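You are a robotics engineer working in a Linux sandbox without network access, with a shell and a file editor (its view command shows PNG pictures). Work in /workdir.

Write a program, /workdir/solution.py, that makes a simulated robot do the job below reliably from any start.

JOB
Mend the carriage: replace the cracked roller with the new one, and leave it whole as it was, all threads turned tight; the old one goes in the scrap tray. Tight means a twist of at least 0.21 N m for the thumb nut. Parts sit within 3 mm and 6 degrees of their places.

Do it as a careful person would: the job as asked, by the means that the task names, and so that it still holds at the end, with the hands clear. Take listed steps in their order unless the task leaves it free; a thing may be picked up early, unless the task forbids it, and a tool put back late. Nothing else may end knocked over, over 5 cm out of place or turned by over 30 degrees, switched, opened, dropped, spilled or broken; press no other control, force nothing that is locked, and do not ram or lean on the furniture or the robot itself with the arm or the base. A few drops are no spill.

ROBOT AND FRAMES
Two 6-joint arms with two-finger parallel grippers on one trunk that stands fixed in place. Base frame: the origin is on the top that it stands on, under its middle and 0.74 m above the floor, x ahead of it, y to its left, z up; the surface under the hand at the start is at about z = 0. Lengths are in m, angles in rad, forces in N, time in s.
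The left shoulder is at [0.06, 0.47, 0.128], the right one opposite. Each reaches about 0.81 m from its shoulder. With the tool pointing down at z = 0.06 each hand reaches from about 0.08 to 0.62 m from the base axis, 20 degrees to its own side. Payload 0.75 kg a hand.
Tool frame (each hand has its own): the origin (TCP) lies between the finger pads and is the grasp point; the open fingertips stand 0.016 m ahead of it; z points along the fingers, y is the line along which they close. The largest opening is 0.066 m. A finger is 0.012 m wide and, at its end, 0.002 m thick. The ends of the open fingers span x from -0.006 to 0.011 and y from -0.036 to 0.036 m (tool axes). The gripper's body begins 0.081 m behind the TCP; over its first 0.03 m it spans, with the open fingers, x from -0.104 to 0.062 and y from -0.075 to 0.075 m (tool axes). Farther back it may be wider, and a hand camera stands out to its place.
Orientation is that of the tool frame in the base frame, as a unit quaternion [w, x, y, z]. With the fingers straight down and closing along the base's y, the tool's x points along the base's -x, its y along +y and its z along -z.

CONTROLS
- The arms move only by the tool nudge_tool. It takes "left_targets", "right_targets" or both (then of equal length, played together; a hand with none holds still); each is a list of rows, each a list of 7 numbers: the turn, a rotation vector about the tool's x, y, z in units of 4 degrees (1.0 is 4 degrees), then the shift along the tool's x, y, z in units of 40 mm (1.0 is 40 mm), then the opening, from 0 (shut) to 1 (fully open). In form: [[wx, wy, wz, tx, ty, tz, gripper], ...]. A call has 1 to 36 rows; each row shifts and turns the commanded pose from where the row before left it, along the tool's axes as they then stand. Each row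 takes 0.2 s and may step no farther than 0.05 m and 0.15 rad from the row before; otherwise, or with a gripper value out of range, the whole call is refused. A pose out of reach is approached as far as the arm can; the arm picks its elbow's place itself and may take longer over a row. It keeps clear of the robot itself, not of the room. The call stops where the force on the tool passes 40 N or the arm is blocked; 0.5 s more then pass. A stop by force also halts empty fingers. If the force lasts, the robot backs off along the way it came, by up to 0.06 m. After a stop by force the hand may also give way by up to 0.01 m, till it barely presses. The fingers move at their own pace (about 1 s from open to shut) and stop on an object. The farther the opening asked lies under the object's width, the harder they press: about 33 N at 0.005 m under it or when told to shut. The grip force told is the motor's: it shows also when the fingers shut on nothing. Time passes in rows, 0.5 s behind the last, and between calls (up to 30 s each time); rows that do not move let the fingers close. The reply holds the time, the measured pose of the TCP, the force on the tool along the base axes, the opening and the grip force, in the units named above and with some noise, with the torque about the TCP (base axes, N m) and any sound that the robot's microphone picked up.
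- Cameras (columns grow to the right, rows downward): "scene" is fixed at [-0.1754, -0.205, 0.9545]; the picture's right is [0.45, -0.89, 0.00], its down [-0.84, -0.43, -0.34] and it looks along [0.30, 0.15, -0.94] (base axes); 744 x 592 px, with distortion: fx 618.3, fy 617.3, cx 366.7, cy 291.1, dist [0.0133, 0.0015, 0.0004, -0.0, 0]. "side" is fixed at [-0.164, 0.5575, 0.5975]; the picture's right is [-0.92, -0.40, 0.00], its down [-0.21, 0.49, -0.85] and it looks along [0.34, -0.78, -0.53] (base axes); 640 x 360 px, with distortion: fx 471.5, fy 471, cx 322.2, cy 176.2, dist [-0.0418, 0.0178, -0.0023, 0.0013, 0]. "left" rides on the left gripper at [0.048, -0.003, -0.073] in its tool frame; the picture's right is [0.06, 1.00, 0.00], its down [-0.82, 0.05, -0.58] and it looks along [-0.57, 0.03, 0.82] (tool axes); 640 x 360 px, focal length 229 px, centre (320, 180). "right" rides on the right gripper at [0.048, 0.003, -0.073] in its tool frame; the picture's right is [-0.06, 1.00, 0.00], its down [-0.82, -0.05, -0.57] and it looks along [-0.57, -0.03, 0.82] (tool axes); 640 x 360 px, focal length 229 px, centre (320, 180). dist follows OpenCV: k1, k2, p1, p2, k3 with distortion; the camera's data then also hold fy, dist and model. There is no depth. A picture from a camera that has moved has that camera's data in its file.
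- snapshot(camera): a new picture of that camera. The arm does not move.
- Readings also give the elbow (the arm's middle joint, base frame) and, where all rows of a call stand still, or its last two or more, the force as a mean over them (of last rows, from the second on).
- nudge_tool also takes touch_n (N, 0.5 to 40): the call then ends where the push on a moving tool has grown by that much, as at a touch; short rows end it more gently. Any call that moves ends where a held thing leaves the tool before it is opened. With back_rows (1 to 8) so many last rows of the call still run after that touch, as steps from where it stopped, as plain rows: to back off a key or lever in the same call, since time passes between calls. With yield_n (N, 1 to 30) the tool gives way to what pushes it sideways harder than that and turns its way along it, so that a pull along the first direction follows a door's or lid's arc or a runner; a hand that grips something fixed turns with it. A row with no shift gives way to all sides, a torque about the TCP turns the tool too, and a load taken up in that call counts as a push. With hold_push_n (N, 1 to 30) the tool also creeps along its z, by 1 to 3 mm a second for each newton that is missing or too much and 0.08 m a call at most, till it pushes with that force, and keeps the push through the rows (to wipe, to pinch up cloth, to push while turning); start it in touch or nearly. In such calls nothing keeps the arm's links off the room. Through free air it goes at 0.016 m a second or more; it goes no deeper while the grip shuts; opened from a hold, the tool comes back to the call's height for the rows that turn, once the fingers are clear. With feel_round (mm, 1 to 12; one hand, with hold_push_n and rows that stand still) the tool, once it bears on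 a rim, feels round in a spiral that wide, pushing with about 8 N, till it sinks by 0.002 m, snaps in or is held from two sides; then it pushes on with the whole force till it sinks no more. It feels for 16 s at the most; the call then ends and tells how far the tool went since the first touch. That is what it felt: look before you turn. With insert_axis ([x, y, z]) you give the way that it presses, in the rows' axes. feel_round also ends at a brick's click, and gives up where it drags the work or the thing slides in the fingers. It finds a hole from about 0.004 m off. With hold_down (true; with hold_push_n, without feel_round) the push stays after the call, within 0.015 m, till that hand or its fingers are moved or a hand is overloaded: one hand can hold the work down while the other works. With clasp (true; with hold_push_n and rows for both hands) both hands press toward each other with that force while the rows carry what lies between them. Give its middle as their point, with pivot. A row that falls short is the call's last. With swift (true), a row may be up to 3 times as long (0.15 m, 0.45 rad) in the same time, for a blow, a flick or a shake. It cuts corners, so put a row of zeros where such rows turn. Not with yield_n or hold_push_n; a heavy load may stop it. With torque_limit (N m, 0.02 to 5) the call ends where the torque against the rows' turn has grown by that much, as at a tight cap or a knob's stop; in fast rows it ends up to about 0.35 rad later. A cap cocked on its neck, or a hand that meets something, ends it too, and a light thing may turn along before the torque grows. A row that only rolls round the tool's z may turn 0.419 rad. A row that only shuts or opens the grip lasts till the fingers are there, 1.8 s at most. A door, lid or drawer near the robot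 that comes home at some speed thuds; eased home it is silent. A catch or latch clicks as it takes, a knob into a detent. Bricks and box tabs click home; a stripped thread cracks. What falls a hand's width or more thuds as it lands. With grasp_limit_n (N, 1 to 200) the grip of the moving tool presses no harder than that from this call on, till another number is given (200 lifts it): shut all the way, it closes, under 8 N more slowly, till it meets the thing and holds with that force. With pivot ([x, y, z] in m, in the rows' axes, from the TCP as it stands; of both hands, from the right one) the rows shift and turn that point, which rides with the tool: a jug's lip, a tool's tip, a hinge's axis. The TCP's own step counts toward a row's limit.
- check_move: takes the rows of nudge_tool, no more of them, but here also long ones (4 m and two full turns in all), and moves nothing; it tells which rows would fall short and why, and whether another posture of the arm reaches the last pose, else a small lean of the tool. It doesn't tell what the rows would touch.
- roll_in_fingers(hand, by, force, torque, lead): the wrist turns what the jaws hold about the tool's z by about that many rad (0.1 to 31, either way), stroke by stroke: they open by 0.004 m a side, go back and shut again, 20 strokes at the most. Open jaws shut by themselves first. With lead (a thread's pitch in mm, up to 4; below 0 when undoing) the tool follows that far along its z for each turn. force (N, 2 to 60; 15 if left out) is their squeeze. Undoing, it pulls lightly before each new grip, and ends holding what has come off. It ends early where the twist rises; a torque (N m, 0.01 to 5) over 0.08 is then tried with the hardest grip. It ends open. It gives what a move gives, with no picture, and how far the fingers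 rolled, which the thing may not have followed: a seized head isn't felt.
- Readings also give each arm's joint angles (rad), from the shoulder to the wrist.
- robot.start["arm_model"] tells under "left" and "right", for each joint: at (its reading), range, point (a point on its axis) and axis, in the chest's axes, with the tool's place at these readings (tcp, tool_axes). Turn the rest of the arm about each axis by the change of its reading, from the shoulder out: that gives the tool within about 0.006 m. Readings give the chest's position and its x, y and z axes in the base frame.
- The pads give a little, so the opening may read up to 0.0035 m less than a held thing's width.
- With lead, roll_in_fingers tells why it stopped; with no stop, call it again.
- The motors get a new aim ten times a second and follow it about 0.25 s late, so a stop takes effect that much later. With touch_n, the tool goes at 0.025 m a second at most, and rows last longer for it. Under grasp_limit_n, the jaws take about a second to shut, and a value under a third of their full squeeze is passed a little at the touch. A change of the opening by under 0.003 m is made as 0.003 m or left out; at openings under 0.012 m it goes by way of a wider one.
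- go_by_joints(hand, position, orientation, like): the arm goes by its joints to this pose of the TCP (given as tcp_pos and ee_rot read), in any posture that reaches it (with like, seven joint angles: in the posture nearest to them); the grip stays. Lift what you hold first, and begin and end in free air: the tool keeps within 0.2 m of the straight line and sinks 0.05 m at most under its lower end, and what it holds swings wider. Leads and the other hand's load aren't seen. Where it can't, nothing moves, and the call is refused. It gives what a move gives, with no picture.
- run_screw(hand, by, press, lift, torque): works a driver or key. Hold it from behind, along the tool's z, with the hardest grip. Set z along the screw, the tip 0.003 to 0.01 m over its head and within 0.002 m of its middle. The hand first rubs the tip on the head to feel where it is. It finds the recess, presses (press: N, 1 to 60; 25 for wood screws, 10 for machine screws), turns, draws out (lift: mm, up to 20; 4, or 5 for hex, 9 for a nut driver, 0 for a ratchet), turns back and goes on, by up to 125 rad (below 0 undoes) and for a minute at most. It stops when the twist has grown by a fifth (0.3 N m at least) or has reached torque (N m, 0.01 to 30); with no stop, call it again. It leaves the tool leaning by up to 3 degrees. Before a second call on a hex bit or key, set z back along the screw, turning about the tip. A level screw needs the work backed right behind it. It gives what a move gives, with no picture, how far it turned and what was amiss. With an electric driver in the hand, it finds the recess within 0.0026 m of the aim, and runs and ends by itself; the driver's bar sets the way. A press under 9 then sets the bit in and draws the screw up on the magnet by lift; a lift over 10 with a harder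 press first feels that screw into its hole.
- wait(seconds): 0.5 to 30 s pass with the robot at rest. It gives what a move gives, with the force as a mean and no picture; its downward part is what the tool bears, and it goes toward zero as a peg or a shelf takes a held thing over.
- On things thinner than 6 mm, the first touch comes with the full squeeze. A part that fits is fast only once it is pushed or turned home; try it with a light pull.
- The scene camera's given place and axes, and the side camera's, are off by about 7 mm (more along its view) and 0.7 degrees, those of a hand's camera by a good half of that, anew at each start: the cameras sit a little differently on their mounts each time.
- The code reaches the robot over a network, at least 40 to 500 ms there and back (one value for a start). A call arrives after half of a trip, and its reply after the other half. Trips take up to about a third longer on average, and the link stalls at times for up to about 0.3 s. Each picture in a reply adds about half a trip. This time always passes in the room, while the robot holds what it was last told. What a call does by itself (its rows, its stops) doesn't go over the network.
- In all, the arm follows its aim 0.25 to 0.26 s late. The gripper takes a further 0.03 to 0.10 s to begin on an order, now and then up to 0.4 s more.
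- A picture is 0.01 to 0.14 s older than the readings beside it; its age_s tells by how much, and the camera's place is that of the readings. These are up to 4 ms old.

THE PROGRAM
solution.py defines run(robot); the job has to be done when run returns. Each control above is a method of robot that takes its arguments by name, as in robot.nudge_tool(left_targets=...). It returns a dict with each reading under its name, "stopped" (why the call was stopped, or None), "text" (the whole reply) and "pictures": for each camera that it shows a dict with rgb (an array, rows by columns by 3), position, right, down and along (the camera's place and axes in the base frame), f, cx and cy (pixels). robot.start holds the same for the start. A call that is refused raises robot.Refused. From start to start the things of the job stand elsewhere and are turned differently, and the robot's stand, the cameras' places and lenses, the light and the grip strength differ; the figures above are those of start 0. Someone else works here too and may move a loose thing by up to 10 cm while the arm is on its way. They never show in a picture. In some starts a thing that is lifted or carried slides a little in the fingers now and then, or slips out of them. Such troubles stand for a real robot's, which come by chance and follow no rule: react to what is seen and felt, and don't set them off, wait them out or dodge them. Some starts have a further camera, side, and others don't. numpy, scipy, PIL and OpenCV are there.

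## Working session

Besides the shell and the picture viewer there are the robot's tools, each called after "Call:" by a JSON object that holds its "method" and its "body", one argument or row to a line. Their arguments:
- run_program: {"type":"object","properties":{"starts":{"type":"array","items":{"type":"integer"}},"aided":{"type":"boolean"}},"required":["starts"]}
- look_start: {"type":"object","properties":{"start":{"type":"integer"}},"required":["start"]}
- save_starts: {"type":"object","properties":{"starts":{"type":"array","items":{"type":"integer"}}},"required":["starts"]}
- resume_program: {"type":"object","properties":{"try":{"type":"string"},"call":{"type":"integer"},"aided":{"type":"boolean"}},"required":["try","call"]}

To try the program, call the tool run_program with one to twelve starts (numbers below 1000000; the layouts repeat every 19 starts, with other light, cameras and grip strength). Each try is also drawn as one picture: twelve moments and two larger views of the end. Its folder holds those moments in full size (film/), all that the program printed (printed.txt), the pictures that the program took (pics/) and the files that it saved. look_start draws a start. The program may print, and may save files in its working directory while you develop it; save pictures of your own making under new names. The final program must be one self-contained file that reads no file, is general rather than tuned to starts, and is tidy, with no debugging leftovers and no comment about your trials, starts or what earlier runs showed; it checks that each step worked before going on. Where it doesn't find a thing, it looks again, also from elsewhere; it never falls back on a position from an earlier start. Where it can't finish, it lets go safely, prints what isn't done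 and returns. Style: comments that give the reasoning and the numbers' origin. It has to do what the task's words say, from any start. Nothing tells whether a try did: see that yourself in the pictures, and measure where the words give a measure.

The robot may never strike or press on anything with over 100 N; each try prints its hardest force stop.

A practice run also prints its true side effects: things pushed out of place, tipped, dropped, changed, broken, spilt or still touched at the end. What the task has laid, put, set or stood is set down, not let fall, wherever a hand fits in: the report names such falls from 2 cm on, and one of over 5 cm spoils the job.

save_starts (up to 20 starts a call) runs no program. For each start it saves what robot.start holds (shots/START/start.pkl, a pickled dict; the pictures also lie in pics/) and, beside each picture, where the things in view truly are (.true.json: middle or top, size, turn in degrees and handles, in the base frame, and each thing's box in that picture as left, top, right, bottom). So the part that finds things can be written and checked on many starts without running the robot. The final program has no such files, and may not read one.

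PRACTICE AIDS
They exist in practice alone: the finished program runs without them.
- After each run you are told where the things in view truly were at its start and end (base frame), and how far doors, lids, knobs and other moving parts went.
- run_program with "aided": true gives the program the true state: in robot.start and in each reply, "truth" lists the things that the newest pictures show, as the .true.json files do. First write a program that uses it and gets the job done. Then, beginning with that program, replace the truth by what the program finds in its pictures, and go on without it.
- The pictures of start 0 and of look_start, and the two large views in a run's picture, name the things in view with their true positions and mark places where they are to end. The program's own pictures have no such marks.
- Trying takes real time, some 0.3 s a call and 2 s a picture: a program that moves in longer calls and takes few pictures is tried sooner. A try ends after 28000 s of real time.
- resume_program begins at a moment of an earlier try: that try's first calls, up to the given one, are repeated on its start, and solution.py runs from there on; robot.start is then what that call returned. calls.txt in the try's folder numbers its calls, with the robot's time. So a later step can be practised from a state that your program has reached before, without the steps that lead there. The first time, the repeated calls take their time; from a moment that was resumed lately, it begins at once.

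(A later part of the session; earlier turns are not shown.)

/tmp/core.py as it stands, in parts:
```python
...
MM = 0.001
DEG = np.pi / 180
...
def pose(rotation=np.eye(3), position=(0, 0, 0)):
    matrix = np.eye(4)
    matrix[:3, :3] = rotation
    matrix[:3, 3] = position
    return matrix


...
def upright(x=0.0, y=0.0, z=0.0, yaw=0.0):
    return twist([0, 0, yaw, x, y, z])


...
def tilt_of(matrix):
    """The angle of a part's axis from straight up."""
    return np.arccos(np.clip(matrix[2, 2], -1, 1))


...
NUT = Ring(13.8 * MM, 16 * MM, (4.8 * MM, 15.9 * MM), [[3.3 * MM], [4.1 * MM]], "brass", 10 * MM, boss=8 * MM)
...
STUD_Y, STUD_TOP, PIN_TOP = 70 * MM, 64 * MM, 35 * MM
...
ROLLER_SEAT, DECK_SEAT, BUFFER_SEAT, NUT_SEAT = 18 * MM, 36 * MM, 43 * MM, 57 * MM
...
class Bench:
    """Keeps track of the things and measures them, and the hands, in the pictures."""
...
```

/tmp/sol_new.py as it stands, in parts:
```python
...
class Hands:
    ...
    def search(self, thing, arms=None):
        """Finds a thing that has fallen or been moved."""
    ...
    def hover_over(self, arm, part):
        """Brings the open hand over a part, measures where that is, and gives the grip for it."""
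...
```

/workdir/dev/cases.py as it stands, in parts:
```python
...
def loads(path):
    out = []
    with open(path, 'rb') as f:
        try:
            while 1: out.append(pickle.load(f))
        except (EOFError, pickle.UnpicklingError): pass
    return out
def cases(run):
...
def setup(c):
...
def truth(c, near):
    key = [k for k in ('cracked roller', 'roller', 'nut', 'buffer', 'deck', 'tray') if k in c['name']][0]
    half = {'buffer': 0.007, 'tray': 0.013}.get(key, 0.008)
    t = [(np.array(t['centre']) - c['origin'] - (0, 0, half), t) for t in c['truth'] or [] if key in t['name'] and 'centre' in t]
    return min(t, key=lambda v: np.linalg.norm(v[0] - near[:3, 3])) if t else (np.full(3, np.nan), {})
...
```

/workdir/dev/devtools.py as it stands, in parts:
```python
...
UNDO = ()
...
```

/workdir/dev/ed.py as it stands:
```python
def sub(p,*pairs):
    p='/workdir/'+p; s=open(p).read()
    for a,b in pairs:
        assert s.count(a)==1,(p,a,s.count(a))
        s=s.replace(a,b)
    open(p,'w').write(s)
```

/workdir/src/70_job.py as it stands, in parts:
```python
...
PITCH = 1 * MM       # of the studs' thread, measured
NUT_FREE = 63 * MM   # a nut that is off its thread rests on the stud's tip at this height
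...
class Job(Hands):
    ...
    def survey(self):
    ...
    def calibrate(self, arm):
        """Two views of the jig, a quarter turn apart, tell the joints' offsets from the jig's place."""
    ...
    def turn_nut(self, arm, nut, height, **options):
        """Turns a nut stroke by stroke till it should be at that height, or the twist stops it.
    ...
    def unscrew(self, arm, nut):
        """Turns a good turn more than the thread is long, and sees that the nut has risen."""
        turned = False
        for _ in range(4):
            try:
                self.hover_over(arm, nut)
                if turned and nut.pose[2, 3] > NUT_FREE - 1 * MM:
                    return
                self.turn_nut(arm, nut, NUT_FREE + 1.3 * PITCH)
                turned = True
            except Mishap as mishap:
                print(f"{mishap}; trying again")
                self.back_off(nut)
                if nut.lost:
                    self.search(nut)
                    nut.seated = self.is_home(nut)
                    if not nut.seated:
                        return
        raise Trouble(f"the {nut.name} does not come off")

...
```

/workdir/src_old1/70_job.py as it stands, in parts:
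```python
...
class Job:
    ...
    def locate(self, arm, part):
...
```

View /workdir/runs/029_start253/pics/096_right.png

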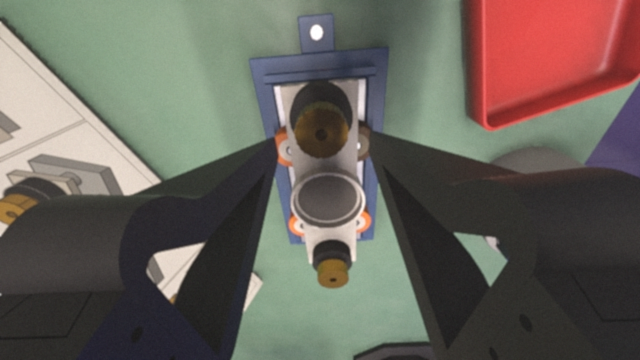

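View /workdir/runs/029_start253/pics/027_right.png

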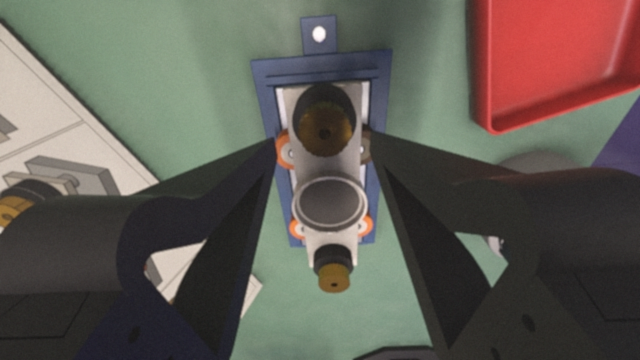

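```bash
cd /workdir && sed -n 260,375p src/50_bench.py; sed -n '/^def best_of/,/^$/p;/^class Fit/,$p' src/30_shapes.py; sed -n 1,118p src/20_picture.py
```

```text
        middles = np.vstack([middle + ray * share + beside for share in shares])
        guesses = self.likely_poses(picture, part.shape, part.shape.attitudes(), middles, 8)
        guesses += [part.shape.upside_down(guess) for guess in guesses[:4] if part.shape.boss]
        return [self.measure(picture, part, guess, FALLEN, reaches=reaches)
                for guess in guesses for reaches in ((8, 6, 4, 3, 3, 2), (3, 3, 3, 2))]

    def measure_steady(self, picture, part, place):
        """Fits near a pose, with the part set straight on a face or on its side."""
        axis, middle = place[:3, 2], apply(place, part.shape.middle)
        steady = axis * ((0, 0, 1) if abs(axis[2]) > np.cos(45 * DEG) else (1, 1, 0))
        turn = Rotation.align_vectors([steady], [axis])[0].as_matrix()
        return [self.measure(picture, part, guess, LEVEL)
                for guess in part.shape.either_way(pose(turn, middle - turn @ middle) @ place)]

    def locate(self, picture, part, centre, within):
        """Finds a loose part near `centre` and how it lies; tells whether it did."""
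        shape, rejected = part.shape, []
        if part is self.tray:
            place = self.spot(picture, part, centre, within)
            part.pose, part.lost = (part.pose, True) if place is None else (place, False)
            return not part.lost
        if part.seat is not None and np.linalg.norm(part.seat[:2, 3] - centre) < within:
            fit = self.measure_on_post(picture, part)
            if fit.share > 0.72:
                part.pose, part.lost = fit.pose, False
                return True
        for _ in range(3):
            flat = self.spot(picture, part, centre, within, not shape.round, rejected)
            plain, others = [], []
            if flat is not None:
                rejected.append(flat)
                plain = [self.measure(picture, part, raised(guess, -shape.lowest(guess)), LYING)
                         for guess in shape.either_way(flat)]
            if not plain or max(fit.share for fit in plain) < 0.85:
                if shape is DECK:  # on the chassis, which is of the same metal, only its cup stands out
                    places = grid(*[np.arange(-60, 61, 3)] * 2, np.arange(10, 80, 8)) * MM + (*centre, 0)
                    cup = self.likely_poses(picture, CUP_FLOOR, [np.eye(3)], places, 1)[0]
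                    others = self.examine(picture, part, cup[:3, 3] - (0, 0, 3 * MM), 3 * MM)
                elif flat is not None:
                    others = self.examine(picture, part, apply(flat, shape.middle), 2.5 * MM)
                if not part.lost:
                    others.append(self.measure(picture, part, part.pose, FALLEN))
            # Seen from above, a slight tilt looks much like none, and is far less likely.
            for fit in sorted(others, key=lambda fit: -fit.share)[:3]:
                plain += self.measure_steady(picture, part, fit.pose)
            fit = best_of(*([fit for fit in fits if self.is_credible(picture, part, fit)] for fits in (plain, others)))
            if fit:
                place = self.at_rest(picture, shape, fit.pose)
                if shape is DECK and place[:3, 0] @ part.pose[:3, 0] < 0:  # its two ends look alike
                    place = place @ upright(yaw=np.pi)
                part.pose, part.lost = place, False
                return True
            if flat is None or shape is DECK:
                break
        part.lost = True
        return False

    def is_credible(self, picture, part, fit):
        """The carriage's straight edges can pass for the deck's, or for a ring seen from its side.

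        No true part is inside the chassis. A true ring also has its colour just within its outline
        (least so brass that mirrors the tray), lies on something, and is not inside another ring.
        """
        shape = part.shape
        if fit.share < 0.6 or fit.count < 35:
            return False
        place, body = self.at_rest(picture, shape, fit.pose), np.vstack([shape.corners, shape.middle])
        if not shape.round:
            return self.room([place], body, [self.chassis])[0] > -6 * MM
        within = shape.edges(apply(inverse(place), picture.camera[:3, 3]))[0]
        within[:, :3] += 0.18 * (shape.middle - within[:, :3])
        others = self.standing(but=[part])
        solid = [self.chassis] + [other for other in others if isinstance(other.shape, Ring)]
        return (self.share_of(picture, shape.colour, moved(place, within), part) > (0.25 if shape is NUT else 0.45)
                and (shape.lowest(place) < 8 * MM or self.room([place], shape.corners, others)[0] < 7 * MM)
                and self.room([place], body, solid)[0] > -4 * MM)

    def share_of(self, picture, stuff, edge, own):
        """How much of an edge's points in view show that stuff; not a number if too few are in view."""
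        pixels = picture.pixels(apply(inverse(picture.camera), edge[:, :3]))
        shown = self.in_view(picture, picture.camera, edge, own) & picture.covers(pixels)
        return sample(picture.shows(stuff), pixels)[shown].mean() if shown.sum() > 5 else np.nan

    @staticmethod
    def at_rest(picture, shape, place):
        """One picture tells distance poorly, so a part that nearly touches the top is taken to."""
        if not shape.boss and place[2, 2] < 0:
            place = shape.upside_down(place)
        height = shape.lowest(place)
        if height < 3 * MM:
            ray = picture.camera[:3, 3] - place[:3, 3]
            place = upright(*-ray * height / ray[2]) @ place
        return place

    @staticmethod
    def lies_on(picture, part, stuff):
        """Whether a part that was set down hides that stuff where it should."""
        face = apply(part.pose, circle(0.7 * part.shape.radius, part.shape.height)[:, :3])
        return sample(picture.shows(stuff), picture.pixels(apply(inverse(picture.camera), face))).mean() < 0.5

    def is_bare(self, picture, part, place, stuff):
        """Whether only that stuff shows round a place, as far as the known parts let it be seen."""
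        plan = Plan(picture, place[:2, 3], part.shape.extent + 20 * MM, place[2, 3])
        for other in self.parts:
            if not other.lost:
                plan.leave_out(other.shape, other.where(), 3 * MM)
        near = plan.seen & (part.shape.beside(apply(inverse(place), plan.points)) < 14 * MM)
        return (plan.shows(stuff)[near] < 0.1).sum() < 0.06 * near.sum() + 5


def best_of(plain, others=()):
    """The fit with most points on an edge; the freer ones have to be clearly better."""
    rated = [(fit.share, fit) for fit in plain] + [(fit.share - 0.1, fit) for fit in others]
    return max(rated, key=lambda item: item[0])[1] if rated else None


class Fit:
    """Finds the unknowns `state` that lay a model's edges on those of a picture.

    frames(state) gives the poses of the model's bodies in the camera's frame; edges(state, reach)
    gives the edges in view as (body's index, edge, side map or None). `spread` is the covariance
    of the unknowns beforehand. Edges are sought within ever smaller reaches, and those that lie
    far off count little, so a partly hidden or shiny outline does no harm. `count` is how many
    points end up on an edge of the picture, and `share` is their share of those in view.
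    """

    EDGE_NOISE = 0.7  # pixels; the scatter is 0.25, but neighbouring points err alike

    def __init__(self, picture, frames, edges, spread, reaches, start=None):
        prior = np.linalg.inv(spread)
        self.state = np.zeros(len(spread)) if start is None else np.array(start, float)
        self.spread = spread
        for reach in reaches:
            self.count, self.share = 0, 0.0
            matches, expected, poses = [np.zeros((0, 8))], 0, frames(self.state)
            for body, edge, side in edges(self.state, reach):
                pixels, normals = project_edge(picture, poses[body], edge)
                shown = picture.covers(pixels)
                if shown.any():
                    edge, pixels, normals = edge[shown], pixels[shown], normals[shown]
                    offset, found = find_edges(picture, pixels, normals, reach, side)
                    matches.append(np.c_[np.full(len(edge), body), edge[:, :3],
                                         pixels + normals * offset[:, None], normals][found])
                    expected += len(edge)
            bodies, points, seen, normals = np.split(np.vstack(matches), [1, 4, 6], axis=1)
            if len(points) < 6:
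                continue

            def misfit(state):
                own = np.array(frames(state))[bodies[:, 0].astype(int)]
                local = np.einsum("nij,nj->ni", own[:, :3, :3], points) + own[:, :3, 3]
                return ((picture.pixels(local) - seen) * normals).sum(1)

            slope = derivative(misfit, self.state)
            for scale in np.geomspace(reach / 2, reach / 5, 5):
                error = misfit(self.state)
                weighted = slope.T / (1 + (error / scale) ** 2) / self.EDGE_NOISE ** 2
                self.spread = np.linalg.inv(weighted @ slope + prior)
                self.state = self.state - self.spread @ (weighted @ error + prior @ self.state)
            self.count = (abs(misfit(self.state)) < 0.8).sum()
            self.share = self.count / expected


def best_start(picture, to_camera, edge, side, candidates, width):
    """Of many states, the one whose edge has most of `side` within and least of it without."""
    pixels, normals = project_edge(picture, to_camera(candidates[len(candidates) // 2]), edge)
    pixels = np.array([picture.pixels(apply(to_camera(state), edge[:, :3])) for state in candidates])
    drop = sample(side, pixels - width * normals) - sample(side, pixels + width * normals)
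    return candidates[(drop * picture.covers(pixels)).sum(1).argmax()]


# ---------------------------------------------------------------- pictures

class Picture:
    """One picture, with its colours taken relative to the green top.

    Logarithms of colour ratios don't change with shade, and subtracting the top's own ratios
    removes the camera's colour cast. `red` is log(R/G), `blue` is log(B/G), `light` is log(G).
    """

    def __init__(self, data):
        self.rgb = np.asarray(data["rgb"], np.float32)
        self.focal = np.array([data["f"], data.get("fy", data["f"])])
        self.centre = np.array([data["cx"], data["cy"]]) - 0.5
        self.distortion = data.get("dist")
        axes = np.column_stack([data["right"], data["down"], data["along"]])
        self.given_pose = pose(nearest_rotation(axes), data["position"])

        self.logs = logs = np.log(cv2.GaussianBlur(self.rgb, (0, 0), 0.8) + 5)
        red, blue, light = logs[..., 0] - logs[..., 1], logs[..., 2] - logs[..., 1], logs[..., 1]
        greenish = (red < -0.05) & (red + blue < -0.15) & (light > np.percentile(light, 90) - 0.9)
        if not greenish.any():
            greenish = light > 0
        self.red, self.blue, self.light = (c - np.median(c[greenish]) for c in (red, blue, light))
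        self.hidden = np.zeros_like(self.light)  # where the fingers are in the way
        self.camera = None                       # the camera's true pose in the jig's frame
        self._maps = {}

    def shows(self, stuff):
        """A map from 0 to 1 of how much each pixel looks like that stuff."""
        if stuff not in self._maps:
            self._maps[stuff] = COLOURS[stuff](self).astype(np.float32)
        return self._maps[stuff]

    def side(self, stuff):
        """A map that is high on that stuff and low on what a part may lie on."""
        ground = self.shows("top") + self.shows("jig") + self.shows("tray")
        return (1.6 * self.shows(stuff) - 0.9 * ground) * (1 - self.hidden)

    def pixels(self, points):
        """Where points, given in the camera's frame, show."""
        xy = points[..., :2] / np.maximum(points[..., 2:], 1e-3)
        if self.distortion is not None:
            k1, k2, p1, p2, k3 = self.distortion
            x, y = xy[..., :1], xy[..., 1:]
            r2 = np.minimum(x * x + y * y, 1.0)
            xy = xy * (1 + r2 * (k1 + r2 * (k2 + r2 * k3))) + np.concatenate(
                [2 * p1 * x * y + p2 * (r2 + 2 * x * x), 2 * p2 * x * y + p1 * (r2 + 2 * y * y)], -1)
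        return xy * self.focal + self.centre

    def covers(self, pixels, margin=4):
        size = np.array(self.rgb.shape[1::-1])
        return ((pixels > margin) & (pixels < size - 1 - margin)).all(-1)


def ramp(values, low, high):
    return np.clip((values - low) / (high - low), 0, 1)


def with_glare(picture, shown):
    """Brass that mirrors the lamp burns out to white; that counts within 20 pixels of what keeps its colour."""
    burnt = ramp(picture.light - np.percentile(picture.light, 99.9), -0.08, -0.04)
    near = cv2.dilate(cv2.erode(shown, np.ones((3, 3))), np.ones((43, 43)))
    return np.maximum(shown, burnt * near)


# Measured (red, blue) relative to the top: jig (0.12, 0.31), brass (0.43, -0.6), roller
# (0.67, -0.3), cracked roller (0.37, 0.0), bare metal and paper (0.23, 0.11), rubber and the
# fingers (0.2, 0.2) at a third of the top's brightness, tray (0.9, 0.15). Glare draws each of
# them toward the paper's, so brass and orange are told apart by their direction from there.
# In deep shade the top turns bluish, up to (0.07, 0.28); "green" takes that in, too.
COLOURS = {
    "top": lambda p: np.exp(-(p.red ** 2 + p.blue ** 2) / (2 * 0.09 ** 2)),
    "green": lambda p: ramp(p.red, 0.16, 0.08),
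    "jig": lambda p: ramp(p.blue, 0.12, 0.24) * ramp(p.blue - p.red, 0.02, 0.12),
    "brass": lambda p: with_glare(p, ramp(-p.blue, 0.0, 0.15) * ramp(p.red, 0.05, 0.15)
                                  * ramp(p.blue + 1.7 * p.red, 0.5, 0.4)),
    "orange": lambda p: (ramp(p.red, 0.38, 0.5) * ramp(p.blue + 0.2 * p.red, 0.14, 0.06)
                         * ramp(p.blue + 2 * p.red, 0.57, 0.7)),
    "brown": lambda p: ramp(p.red, 0.24, 0.32) * ramp(p.red, 0.55, 0.45) * ramp(abs(p.blue), 0.2, 0.12),
    "tray": lambda p: ramp(p.red, 0.45, 0.6) * ramp(p.blue, -0.05, 0.05),
    "pale": lambda p: (np.exp(-((p.red - 0.23) ** 2 + (p.blue - 0.12) ** 2) / (2 * 0.1 ** 2))
                       * ramp(p.light, -0.9, -0.5)),
    "dark": lambda p: ramp(p.light, -0.45, -0.8) * (1 - p.shows("top")) * (1 - p.shows("jig")) * (1 - p.shows("tray")),
}


def sample(image, pixels):
    if not pixels.size:
        return np.zeros(pixels.shape[:-1] + image.shape[2:], np.float32)
    flat = pixels.astype(np.float32).reshape(len(pixels), -1, 2)
    values = cv2.remap(image, flat[..., 0], flat[..., 1], cv2.INTER_LINEAR,
                       borderMode=cv2.BORDER_REPLICATE)
    return values.reshape(pixels.shape[:-1] + image.shape[2:])


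def find_edges(picture, pixels, normals, reach, side=None):
    """Looks along each normal for an edge; returns its offset in pixels and whether there is one.

    `side` is a map that is +1 behind the edge and -1 before it. It picks the edge, though only
    within 3 pixels, as strong colours bleed; the steepest change next to that gives its place.
    """
    steps = np.arange(-reach - 4, reach + 4.01, 0.5)
    probes = pixels[:, None] + normals[:, None] * steps[:, None]
    slope = np.linalg.norm(gaussian_filter1d(sample(picture.rgb, probes), 1.6, axis=1, order=1), axis=2)
    weight = (abs(steps) <= reach) * 1.0
    if side is not None:
        smooth = uniform_filter1d(sample(side, probes), 5, axis=1)
        drop = np.pad(smooth[:, :-10] - smooth[:, 10:], ((0, 0), (5, 5))) * weight
        away = steps - steps[drop.argmax(1)][:, None]
        weight = np.maximum(1 - (away / 3.6) ** 2, 0) * (drop.max(1) > 0.7)[:, None]
    peaks = (slope >= np.roll(slope, 1, 1)) & (slope >= np.roll(slope, -1, 1)) & (slope > 1.2)
    strength = (slope * weight * peaks)[:, 1:-1]
    best = strength.argmax(1) + 1
    before, peak, after = (slope[np.arange(len(best)), best + k] for k in (-1, 0, 1))
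    offset = steps[best] + 0.25 * (before - after) / np.minimum(before - 2 * peak + after, -1e-6)
    return offset, strength.max(1) > 0
```

```bash
cd /workdir && cat > /tmp/ph.py <<'EOF'
import re,glob,sys,numpy as np
R=[]
for f in sorted(glob.glob(sys.argv[1]+'/log.txt')):
    for l in open(f):
        m=re.search(r'on post (\w+) thumb nut \[([^\]]*)\].* n (\d+) ([\d.]+) true \[([^\]]*)\]',l)
        if m:
            z=float(m[2].split()[2]); t=float(m[5].split()[2]); R.append((z-t,t,float(m[4]),int(m[3]),f.split('/')[1],l.split()[0]))
e=np.array([r[0] for r in R]); t=np.array([r[1] for r in R]); s=np.array([r[2] for r in R])
for name,k in (('low',t<58),('high',t>62)):
    print(name,k.sum(),np.percentile(e[k],[0,1,5,50,95,99,100]).round(2),'share',np.percentile(s[k],[0,1,5,50]))
for r in sorted(R,key=lambda r:-abs(r[0]))[:15]: print(r)
EOF
python3 /tmp/ph.py 'runs/02[0-8]_*'
cat > /tmp/exp3.py <<'EOF'
DROP_CHANCE = 0.0; UNDO = ()
def main(spy):
    JOB.survey(); arm = JOB.arms[-1]; nut = JOB.bench.nuts[-1]; JOB.calibrate(JOB.arms[1]); JOB.calibrate(arm)
    JOB.unscrew(arm, nut)
EOF
dev/build.sh dev/devtools.py /tmp/exp3.py; sed -n '/^class Ring/,/^# Sizes and places/p' src/30_shapes.py; grep -n "^NUT\|^BUFFER" src/30_shapes.py; cat dev/evalc.py dev/cases.py
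```

```text
low 182 [-1.   -0.9  -0.7  -0.1   0.3   0.52  0.6 ] share [0.58   0.6543 0.74   0.875 ]
high 250 [-1.2  -1.15 -1.   -0.3   0.2   0.3   0.5 ] share [0.78   0.8049 0.89   0.93  ]
(-1.2000000000000028, 63.0, 0.9, 82, '021_start169', '[543')
(-1.2000000000000028, 63.0, 0.98, 89, '024_start215', '[403')
(-1.2000000000000028, 63.0, 0.93, 84, '024_start216', '[518')
(-1.1000000000000014, 63.0, 0.92, 83, '020_start154', '[592')
(-1.1000000000000014, 63.0, 0.91, 82, '020_start169', '[76')
(-1.1000000000000014, 63.0, 0.91, 83, '024_start213', '[81')
(-1.1000000000000014, 63.0, 0.92, 79, '025_start230', '[493')
(-1.1000000000000014, 63.0, 0.8, 72, '025_start231', '[86')
(-1.0, 63.0, 0.92, 84, '024_start221', '[108')
(-1.0, 63.0, 0.92, 84, '024_start221', '[111')
(-1.0, 63.0, 0.84, 76, '024_start221', '[416')
(-1.0, 63.0, 0.95, 86, '024_start222', '[395')
(-1.0, 57.0, 0.66, 59, '025_start231', '[20')
(-1.0, 63.0, 0.79, 71, '025_start231', '[83')
(-1.0, 63.0, 0.83, 75, '025_start231', '[437')
class Ring(Shape):
    """A roller, buffer or nut.

    Its side shows between the heights `rims`. `circles` are the radii of further sharp edges on
    its upper and its lower face. Only the nut has a `boss`, on which it stands, and so a right way up.
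    """

    def __init__(self, radius, height, rims, circles, colour, band, boss=None, chamfered=False):
        super().__init__([Solid(radius, rims[0] if boss else 0, height)] + [Solid(boss, 0, rims[0])] * bool(boss),
                         colour, band=band)
        self.radius, self.side, self.circles = radius, Solid(radius, *rims), circles
        self.boss, self.chamfered = self.solids[1] if boss else None, chamfered

    def edges(self, eye):
        """Its outline against what lies behind it, and the edges within that."""
        outline, near_arc = self.side.outline(eye)
        inner = [near_arc[:0 if self.chamfered else None]]
        if abs(eye[2] - self.middle[2]) > 0.3 * np.linalg.norm(eye):
            z, radii = (self.height, self.circles[0]) if eye[2] > 0 else (0, self.circles[-1])
            inner += [circle(radius, z, 28 if self.boss else 18) for radius in radii]
        if self.boss:
            # Brass on brass hardly shows, so the boss counts only where it stands out beside the head.
            boss = self.boss.outline(eye)[0]
            outline = np.vstack([outline[~self.boss.hides(2 * outline[:, :3] - eye, eye, 0)],
                                 boss[~self.side.hides(2 * boss[:, :3] - eye, eye, 0)]])
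        return outline, np.vstack(inner)

    def attitudes(self):
        """Rotations that point its axis every way, about 18 degrees apart (a spiral on the sphere)."""
        index = np.arange(120 if self.boss else 64)
        return Rotation.from_euler("ZY", np.c_[index * 2.4, np.arccos(1 - index / 60)]).as_matrix()


class Deck(Shape):
    """The plate with the cup in its middle and a hole for each stud."""

    radius, plate, half, boss = 29 * MM, 7.25 * MM, (23.9 * MM, 86.9 * MM), None

    def __init__(self):
        super().__init__([Solid(self.half, 0, self.plate), Solid(self.radius, 0, 16 * MM)], "pale", band=15 * MM)

    def edges(self, eye):
        """The far sides, the holes and the cup's floor.

        A near side mirrors its surroundings, so that either of its two edges may be the one that shows.
        """
        outline = prism_outline(rectangle(*self.half), 0, self.plate, eye)
        outline = outline[outline[:, 2] > 0]
        holes = [moved(upright(y=y), circle(3.9 * MM, self.plate, 16)) for y in (-STUD_Y, STUD_Y)]
        return (outline[~self.solids[1].hides(outline[:, :3], eye, 2 * MM)],
                np.vstack([circle(23.9 * MM, 10.9 * MM), *holes]))

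    def attitudes(self):
        """Every turn, and as far aslant as it can lean on the carriage."""
        return Rotation.from_euler("ZXY", grid(np.arange(-90, 90, 6), np.arange(-24, 25, 12), [-20, 0, 20]),
                                   degrees=True).as_matrix()


class Tray(Shape):
    floor, wall = 4 * MM, 2 * MM

    def __init__(self):
        super().__init__([Solid((50 * MM, 65 * MM), 0, 26 * MM)], "tray", 0.8, 20 * MM)

    def clearance(self, points):
        """It is hollow, but for points down on the top."""
        outside = self.beside(points)
        off_wall = np.where(points[..., 2] > MM, abs(outside + self.wall) - self.wall, outside)
        return np.maximum(off_wall, points[..., 2] - self.height)


class Leaflet(Shape):
    """The leaflet stands like a tent. Its frame lies in the middle of its front foot."""

    half_width, ridge_x, ridge_z = 0.21, 0.097, 0.265

    def __init__(self):
        super().__init__([Solid((MM, self.half_width), 0, 0)], "pale", 0.7, 20 * MM)

    def beside(self, points):
        """Seen from the front it covers all that lies behind it, too."""
        return Solid((1, self.half_width), 0, 0).beside(points[..., :2] - (1, 0))

    def bands(self, points):
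        return [band & (points[..., 0] < self.band) for band in super().bands(points)]

    def outside(self, points, margin=0.0):
        """How far points lie outside its two faces, its ridge and its two ends."""
        x, y, z = np.moveaxis(points - (self.ridge_x, 0, self.ridge_z), -1, 0)
        slope, end = np.arctan2(self.ridge_z, self.ridge_x), self.half_width + margin
        x, up = x * np.sin(slope), z * np.cos(slope)
        return np.stack([up - x, up + x, z, y - end, -y - end], -1)

    def clearance(self, points):
        return self.outside(points).max(-1)

    def hides(self, points, eye, margin):
        """Whether the line of sight enters all five bounds before it leaves one."""
        near, far = self.outside(points, margin), self.outside(eye, margin)
        cut = near / (near - far + 1e-12)
        return np.where(near > 0, np.where(far > 0, 1, cut), 0).max(1) < np.where(far > 0, cut, 1).min(1)


# Sizes and places in the jig's frame (origin on the top under the carriage's middle, y along
239:NUT = Ring(13.8 * MM, 16 * MM, (4.8 * MM, 15.9 * MM), [[3.3 * MM], [4.1 * MM]], "brass", 10 * MM, boss=8 * MM)
240:BUFFER = Ring(18.9 * MM, 14 * MM, (0, 14 * MM), [[]], "dark", 14 * MM)  # its hole is black on black
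241:BUFFER.squash = 0.035
"""Re-runs locate / measure_load on stored cases and prints those that differ from the truth."""
import sys; sys.path.insert(0,'/workdir/dev')
from cases import *
import time
for kind in sys.argv[1:]:
    K=pickle.load(open(f'/tmp/{kind}cases.pkl','rb')); bad=0; errs=[]; t0=time.time()
    for c in K:
        b,part,p=setup(c); p0,t=c['true']
        if c['held']: b.measure_load(p,part); ok=True
        elif len(c['args'])==1: continue
        else: ok=b.locate(p,part,*c['args'])
        mid=p0+part.shape.middle; vis=p.covers(p.pixels(apply(inverse(p.camera),mid)),10) and sample(p.hidden,p.pixels(apply(inverse(p.camera),mid[None])))[0]<0.5
        if not ok:
            if vis: print(kind,c['run'][9:],c['n'],'NOT FOUND',t['tilt'],mid*1000); bad+=1
            continue
        e=(part.middle()-mid)*1000; tl=np.degrees(tilt_of(part.where())); tt=t['tilt']
        if not part.shape.boss: tl,tt=min(tl,180-tl),min(tt,180-tt)
        if c['held']: errs.append(np.r_[e,abs(tl-tt)])
        if abs(tl-tt)>6 or np.linalg.norm(e)>(3 if c['held'] else 6):
            print(kind,c['run'][9:],c['n'],'held' if c['held'] else 'loose',f'tilt {tl:.0f}/{tt}',e,f'd {np.linalg.norm(p.camera[:3,3]-mid)*1000:.0f}',mid*1000,'' if vis else 'unseen'); bad+=1
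    errs=np.array(errs); print(kind,'bad',bad,'of',len(K),'held err med',np.median(errs,0),'p90',np.percentile(abs(errs),90,axis=0),f'{time.time()-t0:.0f}s')
"""Offline re-runs of the fits on the cases of a run."""
import sys, os, pickle, subprocess
subprocess.run('cat /workdir/src/[1-5]*.py > /tmp/core.$$; mv /tmp/core.$$ /tmp/core.py', shell=True)
sys.path.insert(0, '/tmp')
from core import *
np.set_printoptions(suppress=True, precision=1, linewidth=200)
def loads(path):
    out = []
    with open(path, 'rb') as f:
        try:
            while 1: out.append(pickle.load(f))
        except (EOFError, pickle.UnpicklingError): pass
    return out
def cases(run):
    cache = f'/workdir/runs/{run}/cases_full.pkl'
    if os.path.exists(cache): return pickle.load(open(cache, 'rb'))
    R = loads(f'/workdir/runs/{run}/replies.pkl'); C = loads(f'/workdir/runs/{run}/cases.pkl')
    deck = [t for t in R[0][2].get('truth', []) if t['name'] == 'cup deck']
    for c in C:
        c['data'] = list(R[c['n']][2]['pictures'].values())[0]; c['origin'] = np.r_[deck[0]['centre'][:2], 0] if deck else None; c['run'] = run
    pickle.dump(C, open(cache, 'wb'))
    return C
def shape_of(n):
    return (OLD_ROLLER if 'cracked' in n else ROLLER if 'roller' in n else NUT if 'nut' in n else BUFFER if 'buffer' in n else DECK if 'deck' in n
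            else TRAY if 'tray' in n else LEAFLET if 'leaflet' in n else MAST)
class Holder: pass
def setup(c):
    b = Bench(None)
    named = {p.name: p for p in b.parts if p.name != 'roller'}
    part = named.get(c['name']) or (b.tray if 'tray' in c['name'] else Thing(c['name'], shape_of(c['name'])))
    others = [Thing(n, shape_of(n), T) for n, T in c['others']]
    b.parts = [o for o in others if o.shape not in (TRAY, LEAFLET, MAST)] + [part] * (part is not b.tray)
    for o in others:
        for own in (b.tray, b.leaflet, b.mast):
            if own.name == o.name: own.pose, own.lost = o.pose, False
    for o in b.parts:
        if o.name == 'deck': b.deck = o
    p = Picture(c['data']); p.camera = c['camera']; p.hidden = finger_shadow(p, inverse(c['camera']) @ c['tool'], c['opening'])
    if c['held']:
        part.holder = Holder(); part.holder.tool = c['tool']; part.pose = inverse(c['tool']) @ c['guess']
    else: part.pose = c['guess']
    part.lost = part.pose is None
    return b, part, p
def truth(c, near):
    key = [k for k in ('cracked roller', 'roller', 'nut', 'buffer', 'deck', 'tray') if k in c['name']][0]
    half = {'buffer': 0.007, 'tray': 0.013}.get(key, 0.008)
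    t = [(np.array(t['centre']) - c['origin'] - (0, 0, half), t) for t in c['truth'] or [] if key in t['name'] and 'centre' in t]
    return min(t, key=lambda v: np.linalg.norm(v[0] - near[:3, 3])) if t else (np.full(3, np.nan), {})
def canvas(p, k=2, g=0.7):
    return np.ascontiguousarray(cv2.resize(255 * (p.rgb[..., ::-1] / 255) ** g, None, fx=k, fy=k, interpolation=cv2.INTER_CUBIC).clip(0, 255).astype(np.uint8))
def dots(im, px, colour, k=2):
    for u in px: cv2.circle(im, tuple(np.round((u + .5) * k - .5).astype(int)), 1, colour, -1)
def model_px(b, p, part, place):
    e = moved(place, np.vstack(part.shape.edges(apply(inverse(place), p.camera[:3, 3]))))
    e = e[b.in_view(p, p.camera, e, part, 0.5 * MM)]
    return p.pixels(apply(inverse(p.camera), e[:, :3]))
```

Call:
{"method": "run_program", "body": {
  "starts": [253],
  "aided": true
}}

```text
start 253: the program ran to its end; ended at 165 s after 75 calls; force stops 0; side effects: none; picture: runs/030_start253/film.png
truly, at the start (base frame, m): roller middle [0.166, 0.0, 0.026], turned -90.0 degrees; roller middle [0.214, 0.0, 0.026], turned -90.0 degrees; roller middle [0.217, -0.223, 0.008], turned 40.0 degrees; roller middle [0.214, -0.08, 0.026], turned -90.0 degrees; cup deck middle [0.19, -0.04, 0.044], turned -90.0 degrees; rubber buffer middle [0.19, 0.03, 0.05], turned -90.0 degrees; rubber buffer middle [0.19, -0.11, 0.05], turned -90.0 degrees; thumb nut middle [0.19, 0.03, 0.065], turned -90.0 degrees; thumb nut middle [0.19, -0.11, 0.065], turned -90.0 degrees; cracked roller middle [0.166, -0.08, 0.026], turned -90.0 degrees; w scrap top [0.041, -0.154, 0.004], turned -72.0 degrees; leaflet middle [0.449, -0.03, 0.133], turned -71.0 degrees; carriage chassis middle [0.19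, -0.04, 0.035], turned -90.0 degrees; scrap tray middle [0.041, -0.154, 0.013], turned -72.0 degrees
truly, at the end (base frame, m): roller middle [0.166, 0.0, 0.026], turned -90.0 degrees; roller middle [0.214, 0.0, 0.026], turned -90.0 degrees; roller middle [0.217, -0.223, 0.008], turned 40.0 degrees; roller middle [0.214, -0.08, 0.026], turned -90.0 degrees; cup deck middle [0.19, -0.04, 0.044], turned -90.0 degrees; rubber buffer middle [0.19, 0.03, 0.05], turned -90.0 degrees; rubber buffer middle [0.19, -0.11, 0.05], turned -90.0 degrees; thumb nut middle [0.19, 0.03, 0.065], turned -90.0 degrees; thumb nut middle [0.19, -0.109, 0.071], turned 48.0 degrees; cracked roller middle [0.166, -0.08, 0.026], turned -90.0 degrees; w scrap top [0.041, -0.154, 0.004], turned -72.0 degrees; carriage chassis middle [0.19, -0.04, 0.035], turned -90.0 degrees; scrap tray middle [0.041, -0.154, 0.013], turned -72.0 degrees; leaflet middle [0.449, -0.03, 0.133], turned -71.0 degrees
DONE call 75 sim 164.8 real 380 cpu 8
```

```bash
cd /workdir && grep -h "on post\|look" runs/030_start253/log.txt | cut -c1-180; python3 - <<'EOF'
import cv2,numpy as np
ims=[cv2.imread(f'runs/029_start253/pics/{n}_right.png') for n in ('027','096','123','151')]
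o=np.hstack([cv2.resize((255*(i[60:180,270:375]/255)**0.55).astype(np.uint8),None,fx=4,fy=4,interpolation=cv2.INTER_CUBIC) for i in ims]); cv2.imwrite('/tmp/o.png',o)
EOF
grep -h "on post" runs/02[0-8]_*/log.txt | grep nut | wc -l
```

```text
[6 19s]     look left [ 18.7  69.9 169.2] tilt [ 0.3 -2.6] yaw -93.2 | ok 283 0.91 innov 3.72 [19.7 18.3  0.8] chassis [-0.  -0.2] -0.06
[9 26s]     look left [-21.4  51.3 140.2] tilt [-0.1 -0.2] yaw -0.0 | ok 220 0.92 innov 0.28 [ 0.8 -0.4 -0.5] chassis [-0.  0.] 0.01
[14 38s]     look right [  4.7 -37.9 167.2] tilt [ 1.6 -1.3] yaw 91.2 | ok 238 0.89 innov 2.25 [-12.1  -5.7   2.9] chassis [-0.   0.3] -0.03
[17 44s]     look right [-20.3 -50.5 138.3] tilt [-0.1  0.8] yaw -0.5 | ok 213 0.89 innov 0.24 [ 0.2  0.7 -0. ] chassis [ 0.  -0.1] 0.08
[20 51s]     look right [ -0.3 -70.5 106.5] tilt [0.3 0.1] yaw 90.1 | ok 197 0.93 innov 0.17 [ 0.1 -0.3 -0.3] chassis [-0.1  0.4] 0.03
[20 51s]       on post right thumb nut [ -0.3 -70.   56.3] tilt [-0.4 -0. ] yaw -0.0 n 76 0.84 true [  0. -70.  57.] tilt 0 yaw 0.0
[75 165s]     look right [ -0.3 -69.9 113.7] tilt [-0.3  0. ] yaw 89.8 | ok 197 0.90 innov 0.10 [-0.1 -0.1 -0.1] chassis [-0.1  0.6] -0.05
[75 165s]       on post right thumb nut [ -0.5 -69.6  62.3] tilt [-0.   0.6] yaw -0.0 n 84 0.93 true [  0. -69.  63.] tilt 0 yaw 138.0
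432
```

View /tmp/o.png

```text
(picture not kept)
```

```bash
cd /workdir && cat > /tmp/marg.py <<'EOF'
import re,glob,sys,numpy as np,collections
D=collections.defaultdict(list)
for f in sorted(glob.glob(sys.argv[1]+'/log.txt')):
    run=f.split('/')[1]; step=''
    for l in open(f):
        m=re.search(r'\] ([A-Z_]{4,}) ',l)
        if m: step=m[1]
        m=re.search(r'on post (?:left |right |new |cracked )?([\w ]+?) \[([^\]]*)\].* n (\d+) ([\d.]+) true \[([^\]]*)\]',l)
        if m:
            e=np.array(m[2].split(),float)-np.array(m[5].split(),float)
            if np.linalg.norm(e)<8: D['post share '+m[1]].append((float(m[4]),run)); D['post dz '+m[1]].append((e[2],run)); D['post n '+m[1]].append((int(m[3]),run))
        m=re.search(r'look \w+ .*\| (ok|no) (\d+) ([\d.]+)',l)
        if m and m[1]=='ok': D['look share'].append((float(m[3]),run))
        m=re.search(r'locate (?:left |right |new |cracked )?([\w ]+?) True \[([^\]]*)\].* shares \[([^\]]*)\] true \[([^\]]*)\]',l)
        if m and m[3].strip():
            t=np.array(m[4].split(),float); e=np.array(m[2].split(),float)-t; on='seat ' if t[2]>15 else 'top '
            if np.linalg.norm(e)<8: D['locate share '+on+m[1]].append((max(map(float,m[3].split())),run)); D['locate dz '+on+m[1]].append((e[2],run)); D['locate dxy '+on+m[1]].append((np.hypot(*e[:2]),run))
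        m=re.search(r'held (?:left |right |new |cracked )?([\w ]+?) \[([^\]]*)\].* shares \[([^\]]*)\] true \[([^\]]*)\]',l)
        if m:
            e=np.array(m[2].split(),float)-np.array(m[4].split(),float)
            if np.linalg.norm(e)<8 and step=='THREAD_ON': D['held share '+m[1]].append((max(map(float,m[3].split())),run)); D['held dz '+m[1]].append((e[2],run)); D['held dxy '+m[1]].append((np.hypot(*e[:2]),run))
        m=re.search(r'spot (?:left |right )?([\w ]+?) \[.* ([\d.]+) true',l)
        if m: D['spot '+m[1]].append((float(m[2]),run))
for k in sorted(D):
    v=np.array([x[0] for x in D[k]]); print(f'{k:36s}{len(v):5d}',np.percentile(v,[0,1,5,50,95,99,100]).round(2),D[k][v.argmin()][1],D[k][v.argmax()][1])
EOF
python3 /tmp/marg.py 'runs/02[0-8]_*'; grep -h "trying again" runs/02[0-9]_*/log.txt runs/02[39]_*/printed.txt | sed 's/left \|right //g' | cut -c1-90 | sort | uniq -c | sort -rn
```

```text
held dxy buffer                       260 [0.   0.   0.14 0.5  0.92 1.06 1.21] 024_start213 025_start224
held dxy deck                         168 [0.1  0.1  0.14 0.54 1.06 1.21 1.36] 024_start212 020_start157
held dxy roller                       171 [0.1  0.1  0.2  0.61 1.04 1.15 1.36] 024_start212 025_start233
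held dxy thumb nut                    269 [0.   0.1  0.14 0.5  0.94 1.13 1.28] 020_start153 024_start219
held dz buffer                        260 [-1.3  -1.14 -1.   -0.2   0.4   0.6   0.8 ] 024_start216 024_start213
held dz deck                          168 [-1.5  -1.4  -1.2  -0.7  -0.1   0.13  0.2 ] 021_start169 020_start146
held dz roller                        171 [-1.7  -1.4  -1.2  -0.5   0.1   0.26  0.4 ] 025_start225 020_start156
held dz thumb nut                     269 [-1.2 -0.7 -0.5  0.1  0.6  0.7  0.9] 025_start231 020_start154
held share buffer                     260 [0.74 0.76 0.79 0.87 0.98 1.   1.  ] 028_start216 020_start154
held share deck                       168 [0.95 0.96 0.96 0.98 1.   1.   1.  ] 020_start157 020_start147
held share roller                     171 [0.77 0.79 0.85 0.97 1.   1.   1.  ] 020_start146 020_start153
held share thumb nut                  269 [0.7  0.76 0.85 0.95 0.99 1.   1.  ] 025_start231 021_start169
locate dxy seat buffer                 78 [0.   0.08 0.1  0.42 0.86 1.02 1.08] 024_start222 021_start169
locate dxy seat deck                   39 [0.   0.04 0.1  0.32 0.85 1.08 1.22] 025_start225 020_start157
locate dxy seat roller                 41 [0.1  0.12 0.14 0.67 0.95 1.03 1.03] 021_start169 024_start208
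locate dxy seat thumb nut              86 [0.   0.08 0.11 0.41 0.89 1.08 1.21] 028_start240 020_start169
locate dxy top buffer                 102 [0.14 0.14 0.36 0.88 1.61 1.75 1.8 ] 020_start159 024_start216
locate dxy top deck                    50 [0.28 0.29 0.32 1.02 1.82 1.88 1.91] 025_start227 025_start223
locate dxy top roller                  51 [0.1  0.12 0.17 0.64 1.22 1.66 2.05] 028_start240 028_start243
locate dxy top thumb nut              102 [0.1  0.2  0.36 0.8  1.25 1.46 1.75] 024_start212 025_start234
locate dz seat buffer                  78 [-1.3  -1.22 -0.91 -0.1   0.3   0.5   0.5 ] 021_start169 028_start240
locate dz seat deck                    39 [-1.   -0.89 -0.7  -0.4  -0.2  -0.2  -0.2 ] 028_start226 020_start153
locate dz seat roller                  41 [-1.   -0.96 -0.8  -0.3   0.4   0.52  0.6 ] 025_start225 024_start222
locate dz seat thumb nut               86 [-1.4  -1.31 -1.1  -0.6   0.    0.1   0.1 ] 020_start157 020_start146
locate dz top buffer                  102 [-2.   -1.78  0.    0.    0.1   0.1   7.4 ] 020_start156 020_start156
locate dz top deck                     50 [-3.   -2.41 -0.76  0.2   0.4   0.4   0.4 ] 020_start154 020_start164
locate dz top roller                   51 [0.   0.   0.   0.1  0.1  0.25 0.4 ] 020_start146 028_start241
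locate dz top thumb nut               102 [0.  0.  0.  0.  0.1 0.3 1.2] 020_start146 020_start157
locate share seat buffer               78 [0.75 0.75 0.78 0.87 1.   1.   1.  ] 021_start169 020_start156
locate share seat deck                 39 [0.82 0.84 0.86 0.92 0.95 0.96 0.96] 024_start216 020_start157
locate share seat roller               41 [0.76 0.76 0.79 0.97 0.99 1.   1.  ] 020_start146 024_start220
locate share seat thumb nut            86 [0.88 0.88 0.89 0.96 0.99 0.99 0.99] 020_start147 020_start146
locate share top buffer               102 [0.88 0.88 0.92 1.   1.   1.   1.  ] 020_start158 020_start146
locate share top deck                  50 [0.67 0.71 0.94 1.   1.   1.   1.  ] 020_start146 020_start146
locate share top roller                51 [0.84 0.84 0.86 0.94 0.99 0.99 0.99] 024_start212 020_start153
locate share top thumb nut            102 [0.72 0.73 0.78 0.92 0.97 0.99 1.  ] 025_start227 024_start220
look share                           3188 [0.6  0.7  0.78 0.89 0.95 0.96 1.  ] 020_start167 021_start169
post dz buffer                         82 [-1.1  -1.02 -0.9  -0.2   0.3   0.4   0.4 ] 020_start169 024_start213
post dz deck                           41 [-0.7  -0.66 -0.6  -0.4  -0.3  -0.2  -0.2 ] 025_start223 020_start156
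post dz roller                         41 [-1.  -1.  -0.9 -0.5  0.   0.   0. ] 020_start157 020_start153
post dz thumb nut                     432 [-1.2  -1.1  -0.9  -0.2   0.2   0.47  0.6 ] 021_start169 024_start217
post n buffer                          82 [35.   37.43 38.   51.   58.9  60.   60.  ] 025_start227 020_start147
post n deck                            41 [ 88.   91.2  98.  103.  105.  106.2 107. ] 021_start169 024_start219
post n roller                          41 [69.  70.2 73.  77.  81.  82.6 83. ] 025_start231 028_start242
post n thumb nut                      432 [52. 62. 70. 82. 87. 89. 90.] 027_start231 020_start147
post share buffer                      82 [0.76 0.78 0.81 0.88 0.98 1.   1.  ] 025_start226 020_start147
post share deck                        41 [0.81 0.83 0.88 0.92 0.95 0.95 0.95] 021_start169 024_start214
post share roller                      41 [0.8  0.82 0.85 0.9  0.94 0.96 0.97] 025_start231 028_start242
post share thumb nut                  432 [0.58 0.68 0.79 0.92 0.97 0.98 0.99] 027_start231 024_start219
spot buffer                             5 [0.31 0.31 0.31 0.37 0.52 0.54 0.55] 020_start164 020_start156
spot cracked roller                     2 [0.63 0.63 0.65 0.84 1.02 1.04 1.04] 020_start159 020_start147
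spot deck                              10 [0.5  0.5  0.51 0.84 0.84 0.84 0.84] 020_start167 020_start154
spot new roller                        50 [0.7  0.7  0.71 1.18 1.41 1.43 1.44] 025_start234 020_start153
spot scrap tray                        51 [0.92 0.92 0.94 1.18 1.2  1.21 1.22] 025_start228 024_start219
spot thumb nut                          6 [0.33 0.33 0.34 1.42 1.64 1.64 1.64] 021_start169 024_start218
     26 the thumb nut slipped out of the fingers; trying again
     20 the thumb nut is not where it was; trying again
     20 the arm was stopped: hand out of reach, approached as far as the arm can; trying again
     11 the buffer slipped out of the fingers; trying again
      9 the deck is not where it was; trying again
      6 the deck slipped out of the fingers; trying again
      4 the cracked roller slipped out of the fingers; trying again
      3 the thumb nut does not show where it was; trying again
      2 the buffer is not where it was; trying again
      2 the buffer has slid in the fingers; trying again
      2 the arm was stopped: stopped in row 2 (hand): the force on the tool passed its limit at 44
      1 the thumb nut has slid in the fingers; trying again
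      1 the new roller slipped out of the fingers; trying again
      1 the new roller does not show where it was; trying again
      1 the fingers did not get hold of the buffer; trying again
      1 the buffer does not show where it was; trying again
```

```bash
cd /workdir && cat > /tmp/e.py <<'EOF'
import sys; sys.path.insert(0, 'dev')
from ed import sub
sub('src/70_job.py',
('''        """Turns a good turn more than the thread is long, and sees that the nut has risen."""
        turned = False
        for _ in range(4):
            try:
                self.hover_over(arm, nut)
                if turned and nut.pose[2, 3] > NUT_FREE - 1 * MM:
                    return
                self.turn_nut(arm, nut, NUT_FREE + 1.3 * PITCH)
                turned = True
''', '''        """Turns a good turn more than the thread is long, and sees that the nut has risen.

        One picture may put it 1.5 mm too low, so after each further round of turning less is asked.
        """
        rounds = 0
        for _ in range(7):
            try:
                self.hover_over(arm, nut)
                if rounds and nut.pose[2, 3] > NUT_FREE - min(rounds, 3) * MM:
                    return
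                self.turn_nut(arm, nut, NUT_FREE + 1.3 * PITCH)
                rounds += 1
'''))
EOF
python3 /tmp/e.py
cat > /tmp/fb.py <<'EOF'
"""How does locate fare for seated parts when the on-post fit is not accepted?"""
import sys, glob; sys.path.insert(0,'/workdir/dev')
from cases import *
import collections, time
class F: share=0
Bench.measure_on_post=lambda *a: F
N=collections.Counter()
for run in sys.argv[1:]:
    R=loads(f'/workdir/runs/{run}/replies.pkl'); C=loads(f'/workdir/runs/{run}/cases.pkl')
    deck=[t for t in R[0][2]['truth'] if t['name']=='cup deck']
    for c in C:
        if c['held'] or len(c['args'])!=2 or c['args'][1]!=0.03: continue
        c['data']=list(R[c['n']][2]['pictures'].values())[0]; c['origin']=np.r_[deck[0]['centre'][:2],0]
        b,part,p=setup(c)
        if part.seat is None: part.seat=upright(*c['args'][0],ROLLER_SEAT); part.post=PIN_TOP
        t,_=truth(c,c['guess'])
        if t[2]<0.015: continue
        ok=b.locate(p,part,*c['args']); off=(part.pose-part.seat)[:3,3]
        home=ok and np.hypot(*off[:2])<2.5*MM and -3*MM<off[2]<2.5*MM+0.006*(part.shape is NUT) and tilt_of(part.pose)<5*DEG
        k=c['name'].split()[-1]; N[k,'home' if home else 'found' if ok else 'lost']+=1
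        if ok and not home: print(run,c['n'],c['name'],(part.pose[:3,3]-t)*1000,np.degrees(tilt_of(part.pose)).round(1),flush=True)
print(sorted(N.items()))
EOF
time python3 /tmp/fb.py $(ls runs | grep "^02[58]_") 2>&1 | tail -40
```

```text
025_start223 350 deck [-1.   0.2  0.3] 5.8
[(('buffer', 'home'), 36), (('deck', 'found'), 1), (('deck', 'home'), 15), (('deck', 'lost'), 2), (('nut', 'home'), 36), (('roller', 'home'), 17), (('roller', 'lost'), 1)]
real	1m20.273s
user	1m17.545s
sys	0m0.825s
```

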